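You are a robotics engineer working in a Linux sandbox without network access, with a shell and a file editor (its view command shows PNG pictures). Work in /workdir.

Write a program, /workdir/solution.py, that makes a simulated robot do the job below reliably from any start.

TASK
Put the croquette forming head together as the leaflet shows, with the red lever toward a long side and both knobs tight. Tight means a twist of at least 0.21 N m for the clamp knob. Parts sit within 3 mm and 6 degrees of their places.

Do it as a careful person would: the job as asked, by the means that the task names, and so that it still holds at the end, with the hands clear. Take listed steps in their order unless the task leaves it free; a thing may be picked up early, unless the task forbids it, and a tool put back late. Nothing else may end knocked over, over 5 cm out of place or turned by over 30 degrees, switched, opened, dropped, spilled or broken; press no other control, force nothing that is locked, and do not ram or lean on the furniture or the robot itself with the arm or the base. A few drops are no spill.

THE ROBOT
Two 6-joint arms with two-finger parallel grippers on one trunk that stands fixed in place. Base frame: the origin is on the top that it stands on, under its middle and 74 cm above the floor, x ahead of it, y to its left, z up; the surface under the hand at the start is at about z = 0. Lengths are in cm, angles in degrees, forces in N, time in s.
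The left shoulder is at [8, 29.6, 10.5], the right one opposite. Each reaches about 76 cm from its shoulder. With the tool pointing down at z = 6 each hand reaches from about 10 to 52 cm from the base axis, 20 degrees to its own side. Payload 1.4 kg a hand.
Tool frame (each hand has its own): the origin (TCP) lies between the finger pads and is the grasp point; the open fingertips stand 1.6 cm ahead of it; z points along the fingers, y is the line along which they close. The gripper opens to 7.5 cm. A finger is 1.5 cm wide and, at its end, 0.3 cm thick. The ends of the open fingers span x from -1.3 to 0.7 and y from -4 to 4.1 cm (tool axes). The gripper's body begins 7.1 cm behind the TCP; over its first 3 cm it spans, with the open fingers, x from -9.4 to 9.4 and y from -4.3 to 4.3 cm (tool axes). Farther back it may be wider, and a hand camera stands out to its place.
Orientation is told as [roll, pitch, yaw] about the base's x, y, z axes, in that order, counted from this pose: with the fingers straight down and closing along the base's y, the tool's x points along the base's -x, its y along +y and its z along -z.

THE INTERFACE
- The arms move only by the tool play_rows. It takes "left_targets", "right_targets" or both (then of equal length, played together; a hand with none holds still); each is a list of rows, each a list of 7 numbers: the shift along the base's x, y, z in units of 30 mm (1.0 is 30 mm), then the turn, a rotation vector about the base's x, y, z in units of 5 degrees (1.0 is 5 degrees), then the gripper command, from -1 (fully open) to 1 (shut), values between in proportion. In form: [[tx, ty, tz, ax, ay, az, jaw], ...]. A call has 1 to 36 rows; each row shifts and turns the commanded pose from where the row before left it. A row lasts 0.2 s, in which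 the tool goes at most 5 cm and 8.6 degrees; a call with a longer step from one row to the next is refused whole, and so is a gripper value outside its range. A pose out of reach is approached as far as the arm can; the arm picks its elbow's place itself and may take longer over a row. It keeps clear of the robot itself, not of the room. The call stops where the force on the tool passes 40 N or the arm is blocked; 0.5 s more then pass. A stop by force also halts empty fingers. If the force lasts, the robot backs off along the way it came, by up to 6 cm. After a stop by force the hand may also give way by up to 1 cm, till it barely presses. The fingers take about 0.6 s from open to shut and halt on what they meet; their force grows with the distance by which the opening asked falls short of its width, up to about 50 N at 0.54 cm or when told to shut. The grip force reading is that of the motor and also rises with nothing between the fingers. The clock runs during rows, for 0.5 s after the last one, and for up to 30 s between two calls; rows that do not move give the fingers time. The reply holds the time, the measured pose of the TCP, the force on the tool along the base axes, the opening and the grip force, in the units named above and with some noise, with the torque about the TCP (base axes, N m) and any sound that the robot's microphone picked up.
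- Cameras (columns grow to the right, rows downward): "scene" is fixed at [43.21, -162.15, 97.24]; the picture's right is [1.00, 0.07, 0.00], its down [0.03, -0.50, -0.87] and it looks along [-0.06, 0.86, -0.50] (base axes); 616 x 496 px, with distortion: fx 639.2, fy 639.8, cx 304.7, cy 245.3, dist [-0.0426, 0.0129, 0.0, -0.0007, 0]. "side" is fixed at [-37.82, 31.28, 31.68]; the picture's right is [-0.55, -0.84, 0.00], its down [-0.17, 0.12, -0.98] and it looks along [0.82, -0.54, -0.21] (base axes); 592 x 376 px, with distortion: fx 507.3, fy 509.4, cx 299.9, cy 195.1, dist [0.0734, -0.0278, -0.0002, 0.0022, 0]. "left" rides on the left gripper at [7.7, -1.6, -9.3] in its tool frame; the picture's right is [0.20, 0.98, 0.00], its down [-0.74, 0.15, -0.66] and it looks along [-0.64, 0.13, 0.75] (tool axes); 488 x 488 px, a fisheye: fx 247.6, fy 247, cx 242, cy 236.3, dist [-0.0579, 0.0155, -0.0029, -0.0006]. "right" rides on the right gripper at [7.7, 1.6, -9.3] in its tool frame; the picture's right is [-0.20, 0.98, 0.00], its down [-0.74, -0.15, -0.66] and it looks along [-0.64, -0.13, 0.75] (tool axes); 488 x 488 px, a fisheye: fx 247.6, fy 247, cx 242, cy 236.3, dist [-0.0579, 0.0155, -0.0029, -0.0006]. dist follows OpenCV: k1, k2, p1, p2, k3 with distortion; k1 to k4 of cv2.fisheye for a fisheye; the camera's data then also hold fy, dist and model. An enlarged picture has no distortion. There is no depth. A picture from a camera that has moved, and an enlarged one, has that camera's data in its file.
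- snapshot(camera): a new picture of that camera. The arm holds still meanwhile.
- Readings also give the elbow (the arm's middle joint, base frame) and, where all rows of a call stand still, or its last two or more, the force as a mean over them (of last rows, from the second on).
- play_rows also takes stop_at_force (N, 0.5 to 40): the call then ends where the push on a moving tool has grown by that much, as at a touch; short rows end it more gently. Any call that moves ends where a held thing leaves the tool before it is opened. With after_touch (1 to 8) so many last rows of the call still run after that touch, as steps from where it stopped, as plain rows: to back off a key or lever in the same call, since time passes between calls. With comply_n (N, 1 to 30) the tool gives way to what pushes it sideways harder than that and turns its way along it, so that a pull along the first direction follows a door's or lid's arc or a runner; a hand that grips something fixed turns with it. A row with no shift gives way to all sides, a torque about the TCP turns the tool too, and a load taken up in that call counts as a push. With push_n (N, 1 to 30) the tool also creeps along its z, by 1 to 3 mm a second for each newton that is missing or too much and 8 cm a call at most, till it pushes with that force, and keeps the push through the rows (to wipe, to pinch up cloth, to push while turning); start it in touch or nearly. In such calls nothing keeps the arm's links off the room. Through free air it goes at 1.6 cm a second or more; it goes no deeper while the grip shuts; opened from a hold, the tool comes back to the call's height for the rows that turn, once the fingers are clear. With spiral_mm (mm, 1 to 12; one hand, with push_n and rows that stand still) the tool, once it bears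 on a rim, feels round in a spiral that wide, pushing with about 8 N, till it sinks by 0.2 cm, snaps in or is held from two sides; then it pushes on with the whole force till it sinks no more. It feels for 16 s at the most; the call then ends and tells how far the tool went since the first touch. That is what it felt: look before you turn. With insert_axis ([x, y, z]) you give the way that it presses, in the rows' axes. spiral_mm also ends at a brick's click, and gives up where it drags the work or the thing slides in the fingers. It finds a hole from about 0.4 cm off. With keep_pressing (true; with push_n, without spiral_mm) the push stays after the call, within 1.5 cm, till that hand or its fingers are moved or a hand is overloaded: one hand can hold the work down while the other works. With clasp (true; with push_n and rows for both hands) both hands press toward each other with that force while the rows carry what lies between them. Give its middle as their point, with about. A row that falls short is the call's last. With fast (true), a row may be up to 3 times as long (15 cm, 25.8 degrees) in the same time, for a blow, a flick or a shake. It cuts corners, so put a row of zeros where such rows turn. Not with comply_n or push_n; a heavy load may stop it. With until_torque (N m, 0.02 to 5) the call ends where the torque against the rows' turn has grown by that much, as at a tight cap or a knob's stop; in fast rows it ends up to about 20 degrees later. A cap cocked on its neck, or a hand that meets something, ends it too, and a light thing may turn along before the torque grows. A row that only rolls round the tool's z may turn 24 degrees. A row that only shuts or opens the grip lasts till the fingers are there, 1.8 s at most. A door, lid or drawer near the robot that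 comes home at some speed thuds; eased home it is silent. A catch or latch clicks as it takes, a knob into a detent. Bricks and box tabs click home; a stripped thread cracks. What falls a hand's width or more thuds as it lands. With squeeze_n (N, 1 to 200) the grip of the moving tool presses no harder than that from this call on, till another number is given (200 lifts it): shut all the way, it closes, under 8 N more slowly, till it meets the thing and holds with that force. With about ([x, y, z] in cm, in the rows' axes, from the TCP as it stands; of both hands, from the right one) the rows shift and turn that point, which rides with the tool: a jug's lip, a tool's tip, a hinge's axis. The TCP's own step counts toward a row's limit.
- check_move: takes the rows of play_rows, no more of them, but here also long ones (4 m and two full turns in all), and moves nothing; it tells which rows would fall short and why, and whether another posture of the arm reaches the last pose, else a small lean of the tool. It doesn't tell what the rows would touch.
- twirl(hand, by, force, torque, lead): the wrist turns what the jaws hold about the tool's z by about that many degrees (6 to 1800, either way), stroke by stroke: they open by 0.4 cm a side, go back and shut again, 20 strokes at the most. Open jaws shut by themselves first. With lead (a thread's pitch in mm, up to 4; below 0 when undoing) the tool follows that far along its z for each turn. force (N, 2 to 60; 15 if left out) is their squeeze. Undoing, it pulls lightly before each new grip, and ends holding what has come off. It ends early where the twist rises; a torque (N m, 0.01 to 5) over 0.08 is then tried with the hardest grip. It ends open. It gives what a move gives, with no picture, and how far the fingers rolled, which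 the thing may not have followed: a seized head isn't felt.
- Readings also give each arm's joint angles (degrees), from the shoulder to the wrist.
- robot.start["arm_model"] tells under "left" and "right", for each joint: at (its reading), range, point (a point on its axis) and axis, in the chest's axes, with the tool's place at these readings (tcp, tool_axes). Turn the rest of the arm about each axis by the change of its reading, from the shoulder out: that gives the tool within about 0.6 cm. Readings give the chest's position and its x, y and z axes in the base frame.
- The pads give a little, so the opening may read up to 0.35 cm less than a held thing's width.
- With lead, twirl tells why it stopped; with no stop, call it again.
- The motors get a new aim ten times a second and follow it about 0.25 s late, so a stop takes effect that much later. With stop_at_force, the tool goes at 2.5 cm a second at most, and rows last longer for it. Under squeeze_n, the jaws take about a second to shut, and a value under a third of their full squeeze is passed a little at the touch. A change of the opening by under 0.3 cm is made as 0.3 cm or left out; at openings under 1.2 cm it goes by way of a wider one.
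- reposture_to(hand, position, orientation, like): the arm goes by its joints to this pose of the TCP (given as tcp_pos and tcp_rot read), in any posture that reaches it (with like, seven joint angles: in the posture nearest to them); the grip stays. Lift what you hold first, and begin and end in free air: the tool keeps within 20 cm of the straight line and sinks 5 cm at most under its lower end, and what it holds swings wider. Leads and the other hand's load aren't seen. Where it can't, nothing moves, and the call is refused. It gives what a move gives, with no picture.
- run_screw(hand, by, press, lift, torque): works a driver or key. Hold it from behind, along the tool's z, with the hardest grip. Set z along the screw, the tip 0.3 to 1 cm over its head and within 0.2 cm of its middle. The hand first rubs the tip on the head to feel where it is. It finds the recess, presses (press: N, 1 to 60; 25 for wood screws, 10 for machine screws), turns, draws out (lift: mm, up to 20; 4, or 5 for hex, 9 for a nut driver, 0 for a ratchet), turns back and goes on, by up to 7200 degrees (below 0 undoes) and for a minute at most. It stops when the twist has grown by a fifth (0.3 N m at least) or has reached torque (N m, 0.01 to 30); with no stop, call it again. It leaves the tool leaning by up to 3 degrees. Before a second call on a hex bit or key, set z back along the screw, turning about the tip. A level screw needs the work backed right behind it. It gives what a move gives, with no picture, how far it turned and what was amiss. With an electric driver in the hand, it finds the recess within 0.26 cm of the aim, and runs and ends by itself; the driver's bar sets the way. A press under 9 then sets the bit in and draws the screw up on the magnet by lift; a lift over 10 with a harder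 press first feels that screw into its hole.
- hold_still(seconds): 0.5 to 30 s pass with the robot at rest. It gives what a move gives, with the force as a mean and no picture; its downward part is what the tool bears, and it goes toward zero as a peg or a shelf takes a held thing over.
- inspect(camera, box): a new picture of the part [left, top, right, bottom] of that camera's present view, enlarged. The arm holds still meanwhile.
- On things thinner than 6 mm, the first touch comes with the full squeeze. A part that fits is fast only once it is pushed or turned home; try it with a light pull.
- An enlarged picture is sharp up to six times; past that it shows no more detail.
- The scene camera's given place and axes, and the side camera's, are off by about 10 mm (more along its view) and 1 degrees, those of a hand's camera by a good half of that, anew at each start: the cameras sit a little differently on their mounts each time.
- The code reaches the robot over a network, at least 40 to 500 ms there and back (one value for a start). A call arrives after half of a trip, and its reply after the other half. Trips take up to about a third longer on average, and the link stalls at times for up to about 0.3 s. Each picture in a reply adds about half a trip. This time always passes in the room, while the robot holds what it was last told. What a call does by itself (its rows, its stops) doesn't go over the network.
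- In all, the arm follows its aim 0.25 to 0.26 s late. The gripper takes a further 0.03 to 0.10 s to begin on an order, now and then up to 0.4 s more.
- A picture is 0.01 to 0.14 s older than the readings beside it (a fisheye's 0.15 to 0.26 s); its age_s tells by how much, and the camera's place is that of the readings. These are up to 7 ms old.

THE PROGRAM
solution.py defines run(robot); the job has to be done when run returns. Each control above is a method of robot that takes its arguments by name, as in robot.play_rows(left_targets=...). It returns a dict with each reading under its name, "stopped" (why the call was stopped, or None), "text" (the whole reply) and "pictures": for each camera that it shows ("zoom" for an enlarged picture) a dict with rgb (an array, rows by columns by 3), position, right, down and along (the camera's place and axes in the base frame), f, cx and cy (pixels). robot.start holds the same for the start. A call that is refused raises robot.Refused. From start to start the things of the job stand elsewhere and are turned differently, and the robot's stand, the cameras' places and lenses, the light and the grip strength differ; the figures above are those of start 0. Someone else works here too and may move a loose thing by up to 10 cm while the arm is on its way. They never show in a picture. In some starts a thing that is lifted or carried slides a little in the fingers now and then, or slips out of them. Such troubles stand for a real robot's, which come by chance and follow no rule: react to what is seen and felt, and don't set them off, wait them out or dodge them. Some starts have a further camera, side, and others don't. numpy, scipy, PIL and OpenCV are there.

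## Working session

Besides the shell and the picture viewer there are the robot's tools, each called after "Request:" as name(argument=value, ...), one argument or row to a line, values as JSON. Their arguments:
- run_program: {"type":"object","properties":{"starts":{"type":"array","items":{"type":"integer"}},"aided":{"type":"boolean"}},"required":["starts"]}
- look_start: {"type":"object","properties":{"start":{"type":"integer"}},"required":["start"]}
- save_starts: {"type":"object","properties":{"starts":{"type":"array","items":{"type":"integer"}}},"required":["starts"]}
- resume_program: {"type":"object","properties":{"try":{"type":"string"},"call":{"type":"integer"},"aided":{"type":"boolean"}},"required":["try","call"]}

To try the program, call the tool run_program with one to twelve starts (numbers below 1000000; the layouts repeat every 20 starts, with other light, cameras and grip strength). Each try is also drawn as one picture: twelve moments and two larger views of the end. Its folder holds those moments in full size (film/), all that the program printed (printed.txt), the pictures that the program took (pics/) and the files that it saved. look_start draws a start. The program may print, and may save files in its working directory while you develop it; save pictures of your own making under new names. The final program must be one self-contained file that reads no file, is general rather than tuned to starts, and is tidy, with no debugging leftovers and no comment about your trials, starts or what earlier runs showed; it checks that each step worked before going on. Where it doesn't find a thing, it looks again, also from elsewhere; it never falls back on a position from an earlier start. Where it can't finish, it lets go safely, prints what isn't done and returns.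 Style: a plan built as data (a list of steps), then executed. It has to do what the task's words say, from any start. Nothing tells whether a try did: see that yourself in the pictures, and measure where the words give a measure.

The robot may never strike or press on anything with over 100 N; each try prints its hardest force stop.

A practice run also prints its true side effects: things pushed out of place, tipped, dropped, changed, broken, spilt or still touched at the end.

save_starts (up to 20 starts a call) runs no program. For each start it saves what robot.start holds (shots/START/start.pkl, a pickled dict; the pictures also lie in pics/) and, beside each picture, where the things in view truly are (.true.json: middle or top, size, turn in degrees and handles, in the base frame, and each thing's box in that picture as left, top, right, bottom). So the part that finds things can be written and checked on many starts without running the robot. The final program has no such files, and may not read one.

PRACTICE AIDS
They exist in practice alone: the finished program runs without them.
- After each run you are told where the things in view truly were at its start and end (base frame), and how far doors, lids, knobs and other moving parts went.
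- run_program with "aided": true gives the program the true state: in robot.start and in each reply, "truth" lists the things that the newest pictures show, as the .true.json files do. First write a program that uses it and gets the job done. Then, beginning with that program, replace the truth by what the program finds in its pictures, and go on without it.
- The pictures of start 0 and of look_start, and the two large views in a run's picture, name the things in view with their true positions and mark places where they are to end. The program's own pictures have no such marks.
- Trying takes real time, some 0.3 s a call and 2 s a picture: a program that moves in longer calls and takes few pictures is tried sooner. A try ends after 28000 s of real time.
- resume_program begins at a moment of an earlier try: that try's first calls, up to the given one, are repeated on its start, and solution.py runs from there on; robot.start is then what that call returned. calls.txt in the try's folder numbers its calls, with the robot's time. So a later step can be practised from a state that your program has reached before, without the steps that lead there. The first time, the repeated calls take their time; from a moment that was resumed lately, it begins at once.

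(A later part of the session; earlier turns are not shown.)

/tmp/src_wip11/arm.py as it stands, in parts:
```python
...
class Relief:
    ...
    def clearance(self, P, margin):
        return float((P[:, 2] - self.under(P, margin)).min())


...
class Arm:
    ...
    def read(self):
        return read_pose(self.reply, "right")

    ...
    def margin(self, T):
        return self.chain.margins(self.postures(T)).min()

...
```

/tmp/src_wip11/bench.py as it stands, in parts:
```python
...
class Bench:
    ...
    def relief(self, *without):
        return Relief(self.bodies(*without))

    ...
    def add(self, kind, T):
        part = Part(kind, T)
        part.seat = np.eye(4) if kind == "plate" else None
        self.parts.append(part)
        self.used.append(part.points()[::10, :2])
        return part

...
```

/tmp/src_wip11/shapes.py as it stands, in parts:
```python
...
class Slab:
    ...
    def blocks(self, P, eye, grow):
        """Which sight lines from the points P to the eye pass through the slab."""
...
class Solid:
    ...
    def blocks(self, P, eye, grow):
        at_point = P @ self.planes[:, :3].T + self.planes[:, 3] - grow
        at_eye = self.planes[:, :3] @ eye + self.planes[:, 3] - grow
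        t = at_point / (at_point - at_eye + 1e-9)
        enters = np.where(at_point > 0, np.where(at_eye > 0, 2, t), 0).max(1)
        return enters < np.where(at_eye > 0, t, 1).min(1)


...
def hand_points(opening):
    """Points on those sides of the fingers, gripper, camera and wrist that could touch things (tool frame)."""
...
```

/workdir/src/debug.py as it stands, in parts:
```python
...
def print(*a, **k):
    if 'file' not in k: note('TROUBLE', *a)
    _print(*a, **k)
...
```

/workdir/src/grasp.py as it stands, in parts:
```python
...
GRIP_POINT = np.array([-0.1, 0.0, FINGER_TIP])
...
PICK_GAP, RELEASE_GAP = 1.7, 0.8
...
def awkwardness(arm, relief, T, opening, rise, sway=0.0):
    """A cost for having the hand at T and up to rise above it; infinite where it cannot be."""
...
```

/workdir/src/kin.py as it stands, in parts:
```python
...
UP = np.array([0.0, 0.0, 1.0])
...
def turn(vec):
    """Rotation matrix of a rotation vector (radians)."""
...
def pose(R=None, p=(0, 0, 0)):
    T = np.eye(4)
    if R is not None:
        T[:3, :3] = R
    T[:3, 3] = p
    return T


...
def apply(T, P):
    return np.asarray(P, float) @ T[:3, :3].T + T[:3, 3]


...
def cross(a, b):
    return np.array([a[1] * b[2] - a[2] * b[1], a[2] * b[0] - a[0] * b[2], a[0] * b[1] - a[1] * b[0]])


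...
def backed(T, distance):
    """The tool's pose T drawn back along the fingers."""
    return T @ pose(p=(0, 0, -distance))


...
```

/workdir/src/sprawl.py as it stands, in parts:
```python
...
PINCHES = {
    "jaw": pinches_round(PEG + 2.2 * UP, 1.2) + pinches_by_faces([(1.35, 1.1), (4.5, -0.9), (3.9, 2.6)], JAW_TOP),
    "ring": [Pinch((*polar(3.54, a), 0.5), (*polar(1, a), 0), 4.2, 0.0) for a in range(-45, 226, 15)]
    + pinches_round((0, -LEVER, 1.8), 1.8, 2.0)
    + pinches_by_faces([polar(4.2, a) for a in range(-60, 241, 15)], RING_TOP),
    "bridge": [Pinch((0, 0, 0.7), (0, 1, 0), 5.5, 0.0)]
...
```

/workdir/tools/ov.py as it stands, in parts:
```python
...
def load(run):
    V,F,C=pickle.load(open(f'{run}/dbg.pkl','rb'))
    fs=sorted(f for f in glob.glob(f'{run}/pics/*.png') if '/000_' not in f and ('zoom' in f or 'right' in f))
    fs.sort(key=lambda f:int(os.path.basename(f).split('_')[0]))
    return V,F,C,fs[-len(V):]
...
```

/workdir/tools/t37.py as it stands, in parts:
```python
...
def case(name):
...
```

View /tmp/035_start42_359.png

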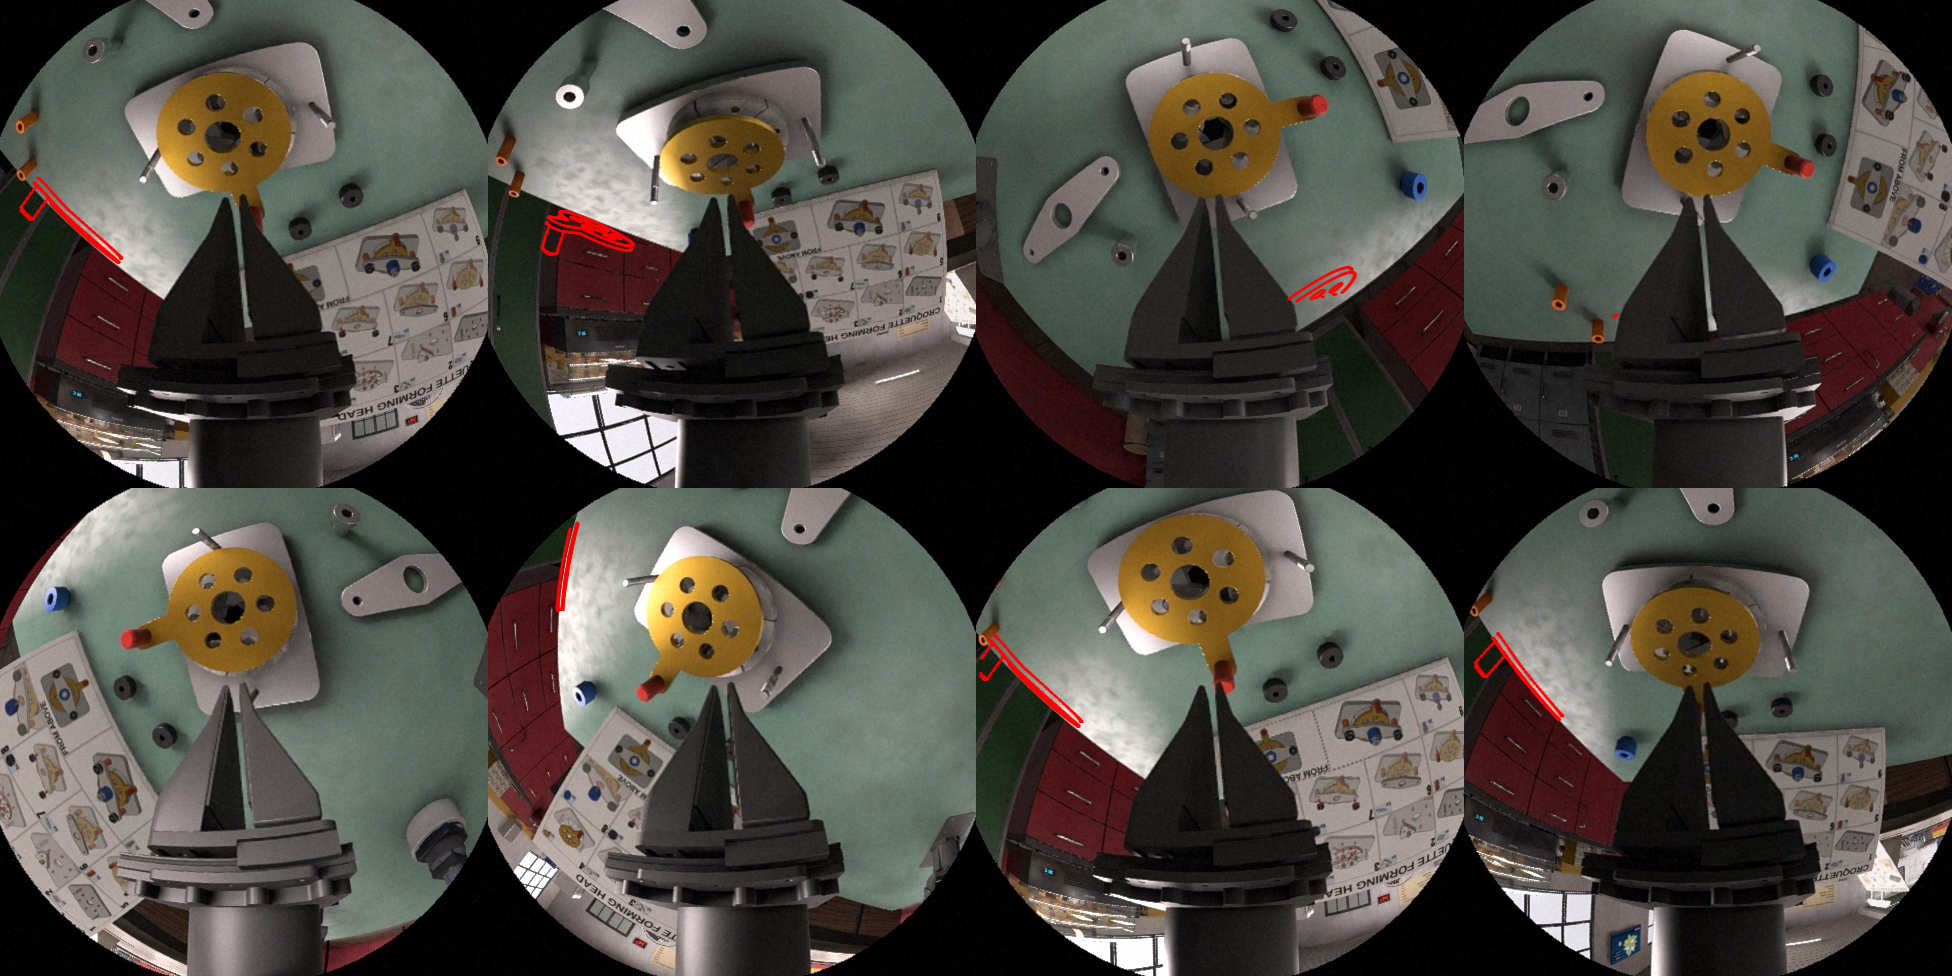

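View /tmp/035_start38_146.png

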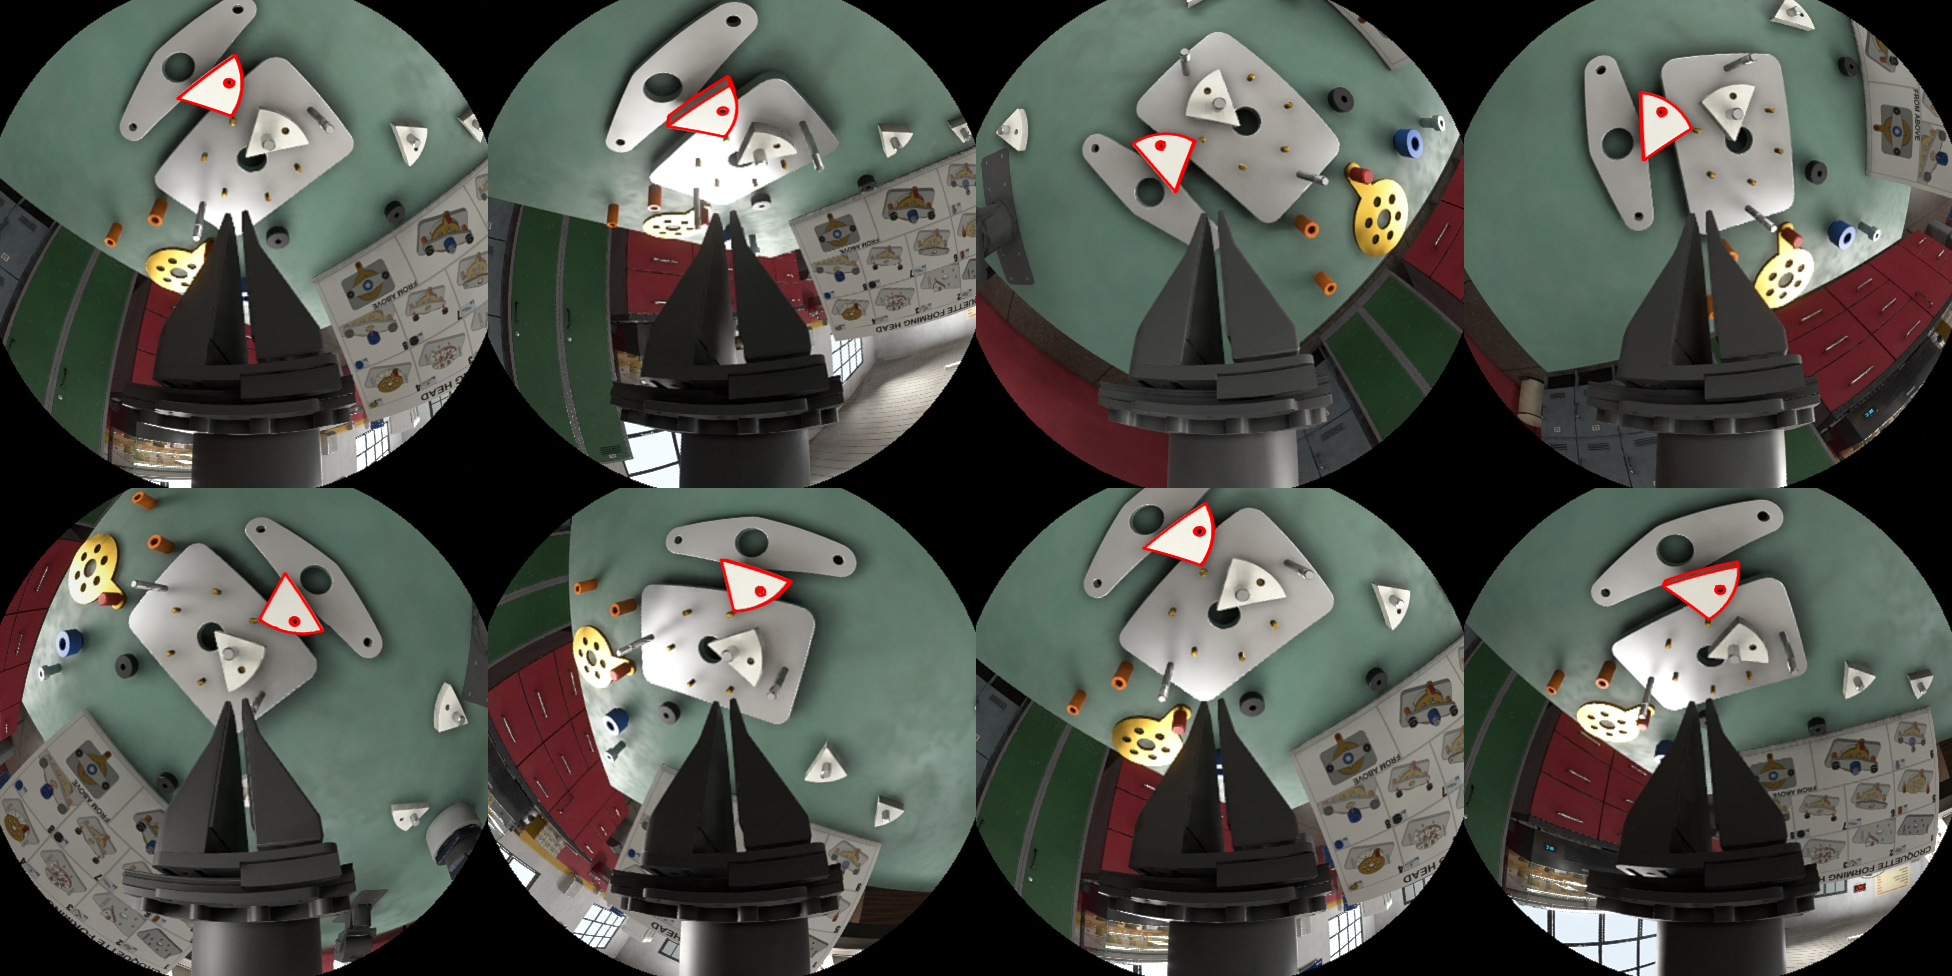

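View /tmp/035_start34_315.png

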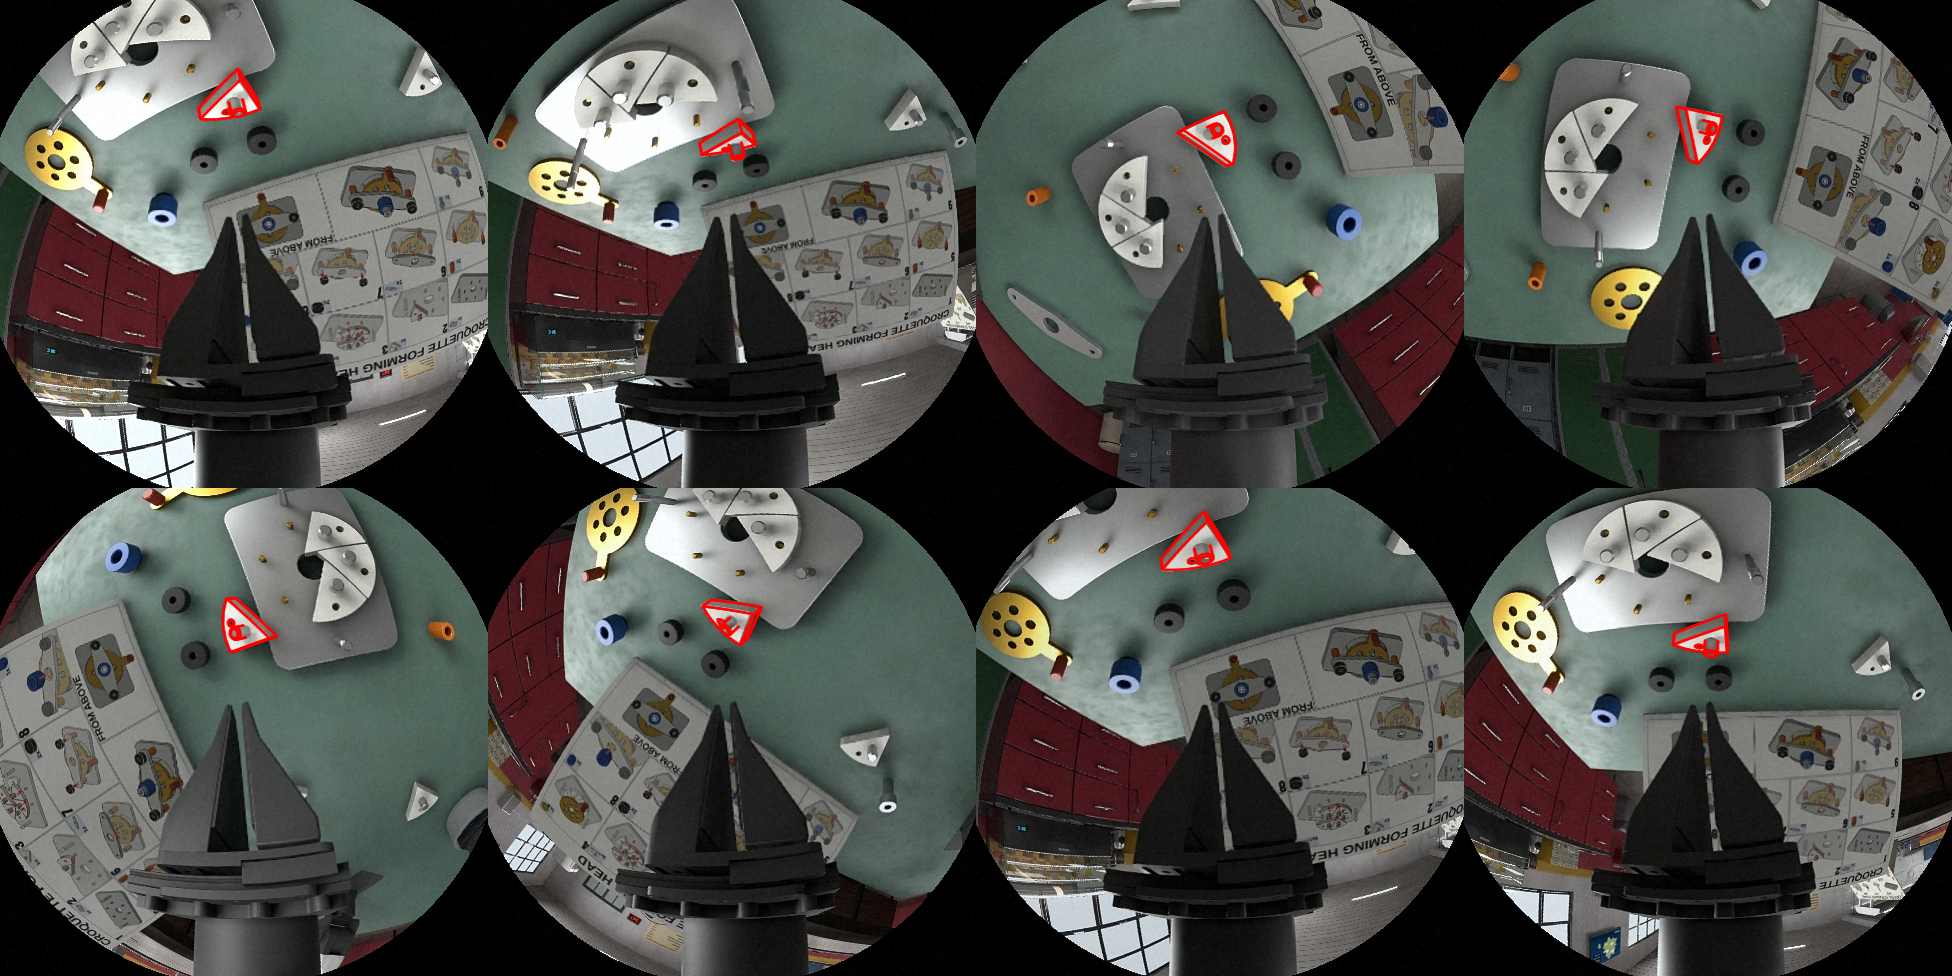

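```bash
cd /workdir; cat > /tmp/d1.py <<'E'
import sys;sys.argv=sys.argv[:1]
exec(open('/workdir/tools/t37.py').read())
name='035_start34_315'
arm,bench,views,kind,c=case(name);T0=pickle.load(open(f'/tmp/{name}.T','rb'));part=bench.add(kind,T0)
around, everything = bench.relief(part), bench.relief()
from collections import Counter
why=Counter()
for pinch, sign, swing in product(PINCHES[part.kind], (1, -1), range(0, 360, 10)):
    y = sign * np.array(pinch.axis, float)
    z = turn(np.radians(swing) * y) @ (UP if abs(y[2]) < 0.5 else (1, 0, 0))
    G = pose(np.array([cross(y, z), y, z]).T, pinch.centre) @ pose(p=0.5 * UP - GRIP_POINT)
    T, opening = part.T @ G, pinch.width + PICK_GAP
    if T[2,2]>-0.2: continue
    points = hand_points(round(opening, 1))
    r=(pinch.width,'back' if arm.margin(backed(T,7))<1.5 else '', 'reach' if arm.margin(T)<1.5 else '', 'awk' if np.isinf(awkwardness(arm, around, T, opening, 3.0, 0.5)) else '', 'ev' if everything.clearance(apply(backed(T, 7), points), 0.5)<=0 else '', 'self' if part.shape.blocks(apply(G, points), apply(G, -1000 * UP), 0.1).any() else '')
    why[r]+=1
    if r[1:5]==('','','','') or r[1:]==('','','awk','',''): print(r,z.round(2),T[:3,2].round(2),T[:3,1].round(2))
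for k,v in why.most_common(): print(v,k)
E
python3 /tmp/d1.py | tail -70; cat src/find.py | head -190
```

```text
(1.2, '', '', 'awk', '', '') [ 0.85 -0.49 -0.17] [ 0.85 -0.35 -0.4 ] [ 0.22  0.92 -0.33]
(1.2, '', '', '', '', 'self') [ 0.75 -0.43 -0.5 ] [ 0.63 -0.39 -0.67] [ 0.22  0.92 -0.33]
(1.2, '', '', '', '', 'self') [ 0.66 -0.38 -0.64] [ 0.49 -0.4  -0.78] [ 0.22  0.92 -0.33]
(1.2, '', '', 'awk', '', '') [ 0.95 -0.25 -0.17] [ 0.87 -0.1  -0.48] [-0.03  0.97 -0.26]
(1.2, '', '', '', '', 'self') [ 0.91 -0.24 -0.34] [ 0.77 -0.14 -0.62] [-0.03  0.97 -0.26]
(1.2, '', '', '', '', 'self') [ 0.84 -0.22 -0.5 ] [ 0.65 -0.18 -0.74] [-0.03  0.97 -0.26]
(1.2, '', '', '', '', 'self') [ 0.74 -0.2  -0.64] [ 0.51 -0.21 -0.83] [-0.03  0.97 -0.26]
(1.2, '', '', '', '', 'self') [ 0.62 -0.17 -0.77] [ 0.35 -0.23 -0.91] [-0.03  0.97 -0.26]
(1.2, '', '', 'awk', '', '') [ 0.98 -0.   -0.17] [ 0.83  0.14 -0.53] [-0.27  0.95 -0.16]
(1.2, '', '', '', '', 'self') [ 0.94 -0.   -0.34] [ 0.74  0.09 -0.67] [-0.27  0.95 -0.16]
(1.2, '', '', '', '', 'self') [ 0.87 -0.   -0.5 ] [ 0.62  0.04 -0.79] [-0.27  0.95 -0.16]
(1.2, '', '', '', '', 'self') [ 0.77 -0.   -0.64] [ 0.48 -0.01 -0.88] [-0.27  0.95 -0.16]
(1.2, '', '', '', '', 'self') [ 0.64 -0.   -0.77] [ 0.33 -0.07 -0.94] [-0.27  0.95 -0.16]
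(1.2, '', '', 'awk', '', '') [ 0.95  0.25 -0.17] [ 0.73  0.38 -0.56] [-0.49  0.87 -0.06]
(1.2, '', '', '', '', 'self') [ 0.91  0.24 -0.34] [ 0.64  0.32 -0.7 ] [-0.49  0.87 -0.06]
(1.2, '', '', '', '', 'self') [ 0.84  0.22 -0.5 ] [ 0.53  0.25 -0.81] [-0.49  0.87 -0.06]
(1.2, '', '', '', '', 'self') [ 0.74  0.2  -0.64] [ 0.4   0.17 -0.9 ] [-0.49  0.87 -0.06]
(1.2, '', '', '', '', 'self') [ 0.62  0.17 -0.77] [ 0.26  0.08 -0.96] [-0.49  0.87 -0.06]
(1.2, '', '', 'awk', '', '') [ 0.85  0.49 -0.17] [ 0.58  0.59 -0.56] [-0.69  0.73  0.05]
(1.2, '', '', '', '', 'self') [ 0.81  0.47 -0.34] [ 0.5   0.52 -0.7 ] [-0.69  0.73  0.05]
(1.2, '', '', '', '', 'self') [ 0.75  0.43 -0.5 ] [ 0.4   0.43 -0.81] [-0.69  0.73  0.05]
(1.2, '', '', '', '', 'self') [ 0.66  0.38 -0.64] [ 0.28  0.33 -0.9 ] [-0.69  0.73  0.05]
(1.2, '', '', '', '', 'self') [ 0.56  0.32 -0.77] [ 0.16  0.22 -0.96] [-0.69  0.73  0.05]
(1.2, '', '', 'awk', '', '') [0.71 0.71 0.  ] [ 0.45  0.81 -0.39] [-0.83  0.54  0.15]
(1.2, '', '', 'awk', '', '') [ 0.7   0.7  -0.17] [ 0.38  0.75 -0.54] [-0.83  0.54  0.15]
(1.2, '', '', '', '', 'self') [ 0.61  0.61 -0.5 ] [ 0.22  0.57 -0.79] [-0.83  0.54  0.15]
(1.2, '', '', '', '', 'self') [ 0.54  0.54 -0.64] [ 0.13  0.46 -0.88] [-0.83  0.54  0.15]
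(1.2, '', '', '', '', 'self') [ 0.45  0.45 -0.77] [ 0.04  0.33 -0.94] [-0.83  0.54  0.15]
(1.2, '', '', 'awk', '', '') [ 0.49  0.85 -0.17] [ 0.16  0.86 -0.49] [-0.92  0.31  0.25]
(1.2, '', '', '', '', 'self') [ 0.38  0.66 -0.64] [-0.04  0.54 -0.84] [-0.92  0.31  0.25]
(1.2, '', '', 'awk', '', '') [ 0.25  0.95 -0.17] [-0.08  0.91 -0.41] [-0.94  0.06  0.33]
(1.4, '', '', 'awk', '', '') [ 0.94 -0.34  0.  ] [ 0.94 -0.14 -0.3 ] [0.33 0.25 0.91]
(1.4, '', '', 'awk', '', '') [ 0.98 -0.17  0.  ] [ 0.94  0.02 -0.35] [-0.33 -0.25 -0.91]
(1.4, '', '', 'awk', '', '') [0.87 0.5  0.  ] [ 0.65  0.64 -0.41] [-0.33 -0.25 -0.91]
(1.4, '', '', 'awk', '', '') [1. 0. 0.] [ 0.9   0.19 -0.38] [-0.33 -0.25 -0.91]
137 (1.2, 'back', 'reach', 'awk', '', '')
71 (1.2, 'back', 'reach', 'awk', 'ev', 'self')
59 (1.2, 'back', 'reach', 'awk', '', 'self')
40 (1.2, 'back', 'reach', 'awk', 'ev', '')
32 (1.4, '', '', 'awk', 'ev', '')
24 (1.4, '', '', 'awk', 'ev', 'self')
22 (1.2, '', '', '', '', 'self')
9 (1.2, '', '', 'awk', '', '')
7 (1.2, 'back', '', '', '', 'self')
7 (1.2, '', '', 'awk', '', 'self')
7 (1.2, '', '', 'awk', 'ev', 'self')
7 (1.2, '', '', 'awk', 'ev', '')
4 (1.2, 'back', '', 'awk', '', 'self')
4 (1.4, '', '', 'awk', '', '')
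4 (1.4, 'back', 'reach', 'awk', 'ev', '')
3 (1.4, 'back', '', 'awk', 'ev', '')
2 (1.2, 'back', '', 'awk', 'ev', 'self')
2 (1.2, '', 'reach', 'awk', 'ev', 'self')
2 (1.4, 'back', '', 'awk', 'ev', 'self')
1 (1.2, 'back', '', 'awk', 'ev', '')
1 (1.2, 'back', '', '', '', '')
1 (1.4, 'back', '', 'awk', '', '')
1 (1.4, '', '', 'awk', '', 'self')
1 (1.4, 'back', 'reach', 'awk', 'ev', 'self')


# ---------------------------------------------------------------- finding things on the table

FACES = {"plate": PLATE_TOP, "ring": RING_TOP, "bridge": BRIDGE_TOP, "jaw": JAW_TOP,
         "nozzle": NOZZLE_TOP, "sleeve": SLEEVE_TOP, "knob": KNOB_TOP, "tube": TUBE_TOP}
PERIODS = {"plate": 180, "ring": 360, "bridge": 180, "jaw": 360}
# The parts that can fall over, by how many degrees they lean on their sides, and those that differ end from end.
LYING = {"sleeve": 90, "knob": 90, "nozzle": 90, "tube": 82.7}
TWO_ENDED = ("knob", "nozzle", "tube")
# How far off a pose may be (cm and radians) before it is fitted.
UNCALIBRATED = np.array([1.5, 1.5, 1.5, 0.08, 0.08, 0.1])
CALIBRATED = np.array([0.5, 0.5, 0.25, 0.012, 0.012, 0.05])
RESTING = np.array([0.6, 0.6, 0.2, 0.008, 0.008, 0.1])


def middle_of(kind):
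    """The middle of a part's main body, in its own frame."""
    return np.array([3.5, 0.9, 0.0]) if kind == "jaw" else FACES[kind] / 2 * UP * (kind in LYING)


def has_fallen(T):
    return T[2, 2] < 0.5


def tilts_of(kind):
    """The ways in which a part can rest, as degrees of tilt."""
    return [0] + [LYING.get(kind)] * (kind in LYING) + [180] * (kind in TWO_ENDED)


def heading_of(T):
    return np.degrees(np.arctan2(T[1, 2], T[0, 2])) if has_fallen(T) else yaw_of(T)


def about_middle(kind, T):
    """A part as a body in a level frame at its middle, and that frame's pose."""
    middle = pose(about_z(heading_of(T)), apply(T, middle_of(kind)))
    return [(SHAPES[kind], inv(middle) @ T)], middle


def resting(kind, x, y, heading, tilt=0):
    """The pose of a part that rests on the table with its middle at x, y."""
    if not tilt:
        return flat(x, y, heading) @ pose(p=-middle_of(kind) * (1, 1, 0))
    T = flat(x, y, heading) @ pose(turn([0, np.radians(tilt), 0])) @ pose(p=-middle_of(kind))
    return raised(T, -apply(T, SHAPES[kind].points)[:, 2].min())


def laid_flat(kind, T):
    tilt = min(tilts_of(kind), key=lambda tilt: abs(np.cos(np.radians(tilt)) - T[2, 2]))
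    return resting(kind, *apply(T, middle_of(kind))[:2], heading_of(T), tilt)


def overturned(kind, T):
    """The pose of a round part that has been turned end over end where it is."""
    return laid_flat(kind, T @ pose(DOWN_AXES, 2 * middle_of(kind)))


def plan_of(kind, tilt):
    """The edges by which a resting part is known from above: their points, their tangents and their height."""
    shape, T, lying = SHAPES[kind], resting(kind, 0, 0, 0, tilt), 0 < tilt < 180
    points, tangents = shape.edges(np.array([-100.0, 0, 0])) if lying else (shape.points, shape.tangents)
    level = apply(T, middle_of(kind))[2] if lying else FACES[kind]
    chosen = np.nonzero(np.abs(apply(T, points)[:, 2] - level) < (0.4 if lying else 0.09))[0]
    chosen = chosen[np.linspace(0, len(chosen) - 1, 90 if lying or kind in PERIODS else 48).astype(int)]
    return apply(T, points[chosen]), tangents[chosen] @ T[:3, :3].T, level


class Overhead:
    """A picture redrawn as the level z would look from straight above."""

    def __init__(self, view, z=1.4, centre=None, half=36.0, cell=0.15, steepest=66):
        self.view, self.z, self.cell, self.eye = view, z, cell, view.T[:3, 3]
        self.corner = (self.eye[:2] if centre is None else centre[:2]) - half
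        self.n = 4 * int(half / cell / 2)
        P = self.places(np.stack(np.meshgrid(np.arange(self.n), np.arange(self.n)), -1))
        seen = apply(inv(view.T), P)
        uv = view.project(seen)
        self.image = view.sample(uv)
        clear = view.clear(seen[2::4, 2::4].reshape(-1, 3), 0.2).reshape(self.n // 4, -1)
        self.valid = cv2.resize(clear.astype(np.float32), None, fx=4, fy=4) > 0.9
        self.valid &= unit(self.eye - P)[..., 2] > np.cos(np.radians(steepest))
        self.fields = {}

    def places(self, cells):
        return np.concatenate([self.corner + self.cell * cells, np.full(cells.shape[:-1] + (1,), self.z)], -1)

    def field(self, blur, stride):
        if (blur, stride) not in self.fields:
            self.fields[blur, stride] = (edge_directions(self.image, blur) * self.valid)[:, ::stride, ::stride]
        return self.fields[blur, stride]

    def matches(self, kind, most, tilt=0, slack=0.0, least=0.3):
        """The likeliest poses of a part that rests on the table, as (score, pose)."""
        points, tangents, level = plan_of(kind, tilt)
        scale = (self.eye[2] - self.z) / (self.eye[2] - level)
        stride = 2 if kind in PERIODS else 1
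        field = self.field(2 * stride + round(slack / self.cell), stride)
        yaws = np.arange(0, 360, 7.5) if 0 < tilt < 180 or kind == "jaw" else np.arange(0, PERIODS.get(kind, 1), 4)
        pad, n = int(12 * scale / self.cell / stride), field.shape[1]
        field = np.pad(field, ((0, 0), (pad, pad), (pad, pad))).astype(np.uint16)
        best, best_yaw = np.zeros((n, n), np.uint16), np.zeros((n, n))
        for yaw in yaws:
            R = about_z(yaw)
            at = np.round(points @ R.T * scale / self.cell / stride).astype(int) + pad
            normal = tangents @ (about_z(90) @ R).T
            total = np.zeros_like(best)
            for k, (x, y, _) in zip(direction_index(normal), at):
                total += field[k, y:y + n, x:x + n]
            best_yaw[total > best] = yaw
            best = np.maximum(best, total)
        best = best / (255 * len(points))
        found = []
        while len(found) < most and best.max() > least:
            y, x = np.unravel_index(best.argmax(), best.shape)
            p = self.eye + (self.places(stride * np.array([x, y])) - self.eye) / scale
            found.append((float(best[y, x]), resting(kind, p[0], p[1], best_yaw[y, x], tilt)))
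            cv2.circle(best, (int(x), int(y)), int(1.2 / self.cell / stride), 0, -1)
        return found


def fit_part(view, kind, T, spread=RESTING, others=(), reach=6):
    """Refine a part's pose T (base frame) in one picture."""
    bodies, middle = about_middle(kind, T)
    eye = inv(view.T)
    fit = fit_edges(view, bodies, eye @ middle, spread, [(s, eye @ B) for s, B in others], reach)
    return fit._replace(X=view.T @ fit.X @ bodies[0][1])


def seek_part(view, kind, T, others, span):
    """Fit a loose part that is expected within span (cm) of the pose T."""
    bodies, middle = about_middle(kind, T)
    fit = seek(view, bodies, middle, CALIBRATED, others, span)
    return fit._replace(X=fit.X @ bodies[0][1])


def seek(view, bodies, T, spread, others, span=1.0, swing=0.06):
    """Fit bodies that are expected within span (cm) and swing (radians) of the pose T (base frame)."""
    eye = inv(view.T)
    others = [(shape, eye @ B) for shape, B in others]
    across = (span, min(span / 10, 0.1))
    grid = lattice(across, across, None, None, None, (swing, 0.02) if swing else None)
    start, _ = best_shift(view, bodies, eye @ T, grid, others, blur=4)
    fit = fit_edges(view, bodies, start, spread, others, reach=10, prior=eye @ T)
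    return fit._replace(X=view.T @ fit.X)


def spot_plate(views, guesses=(), load=()):
    """The pose of the plate, which may bear a load [(shape, seat)], or None if the pictures do not show it."""
    fits = []
    for view in views:
        for T in [*guesses, *(T for _, T in Overhead(view).matches("plate", 2, slack=0.8))]:
            for reach in (14, 6):
                fit = fit_part(view, "plate", T, UNCALIBRATED, [(shape, T @ seat) for shape, seat in load], reach)
                T = fit.X
            fits.append(fit)
    best = max(fits, key=lambda fit: fit.share * min(1.0, fit.count / 500), default=None)
    return laid_flat("plate", best.X) if best and best.share > 0.42 else None


def vote(views, shape, poses, blur):
    """How well the shape's edges agree with all the pictures, for each of the poses."""
    pick = np.linspace(0, len(shape.points) - 1, 110).astype(int)
    ends = np.r_[shape.points[pick], shape.points[pick] + 0.2 * shape.tangents[pick]]
    scores = np.zeros(len(poses))
    for view in views:
        X = inv(view.T) @ poses
        uv = view.project((ends @ X[:, :3, :3].transpose(0, 2, 1) + X[:, None, :3, 3]).astype(np.float32))
        uv, ahead = uv[:, :len(pick)], uv[:, len(pick):]
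        kind = (direction_index((ahead - uv).reshape(-1, 2)).reshape(len(poses), -1) + 4) % 8
        field = view.directions(blur)
        x, y = np.clip(uv + 0.5, 0, len(field[0]) - 1).astype(int).transpose(2, 0, 1)
        scores += ((field[kind, y, x] - field.mean(0, np.float32)[y, x]) * view.shows(uv, 12)).mean(1)
    return scores


def find_leaflet(views, base):
    """The pose of the leaflet, which stands facing the arm's base."""
    shape, rough = SHAPES["leaflet"], []
    offsets = np.array([flat(x, y) for x in np.arange(-36, 37, 2.0) for y in np.arange(36, 76, 1.5)])
    for yaw in np.arange(-110, 11, 3.0):
        poses = flat(base[0], base[1], yaw) @ offsets
        scores = vote(views, shape, poses, 8)
        rough.append((scores.max(), poses[scores.argmax()]))
    around = np.array([flat(d[0], d[1], d[5]) for d in lattice((2.4, 0.4), (1.6, 0.4), None, None, None, (3, 0.75))])
    poses = np.vstack([T @ around for _, T in sorted(rough, key=lambda r: -r[0])[:5]])
    return poses[vote(views, shape, poses, 3).argmax()]
```

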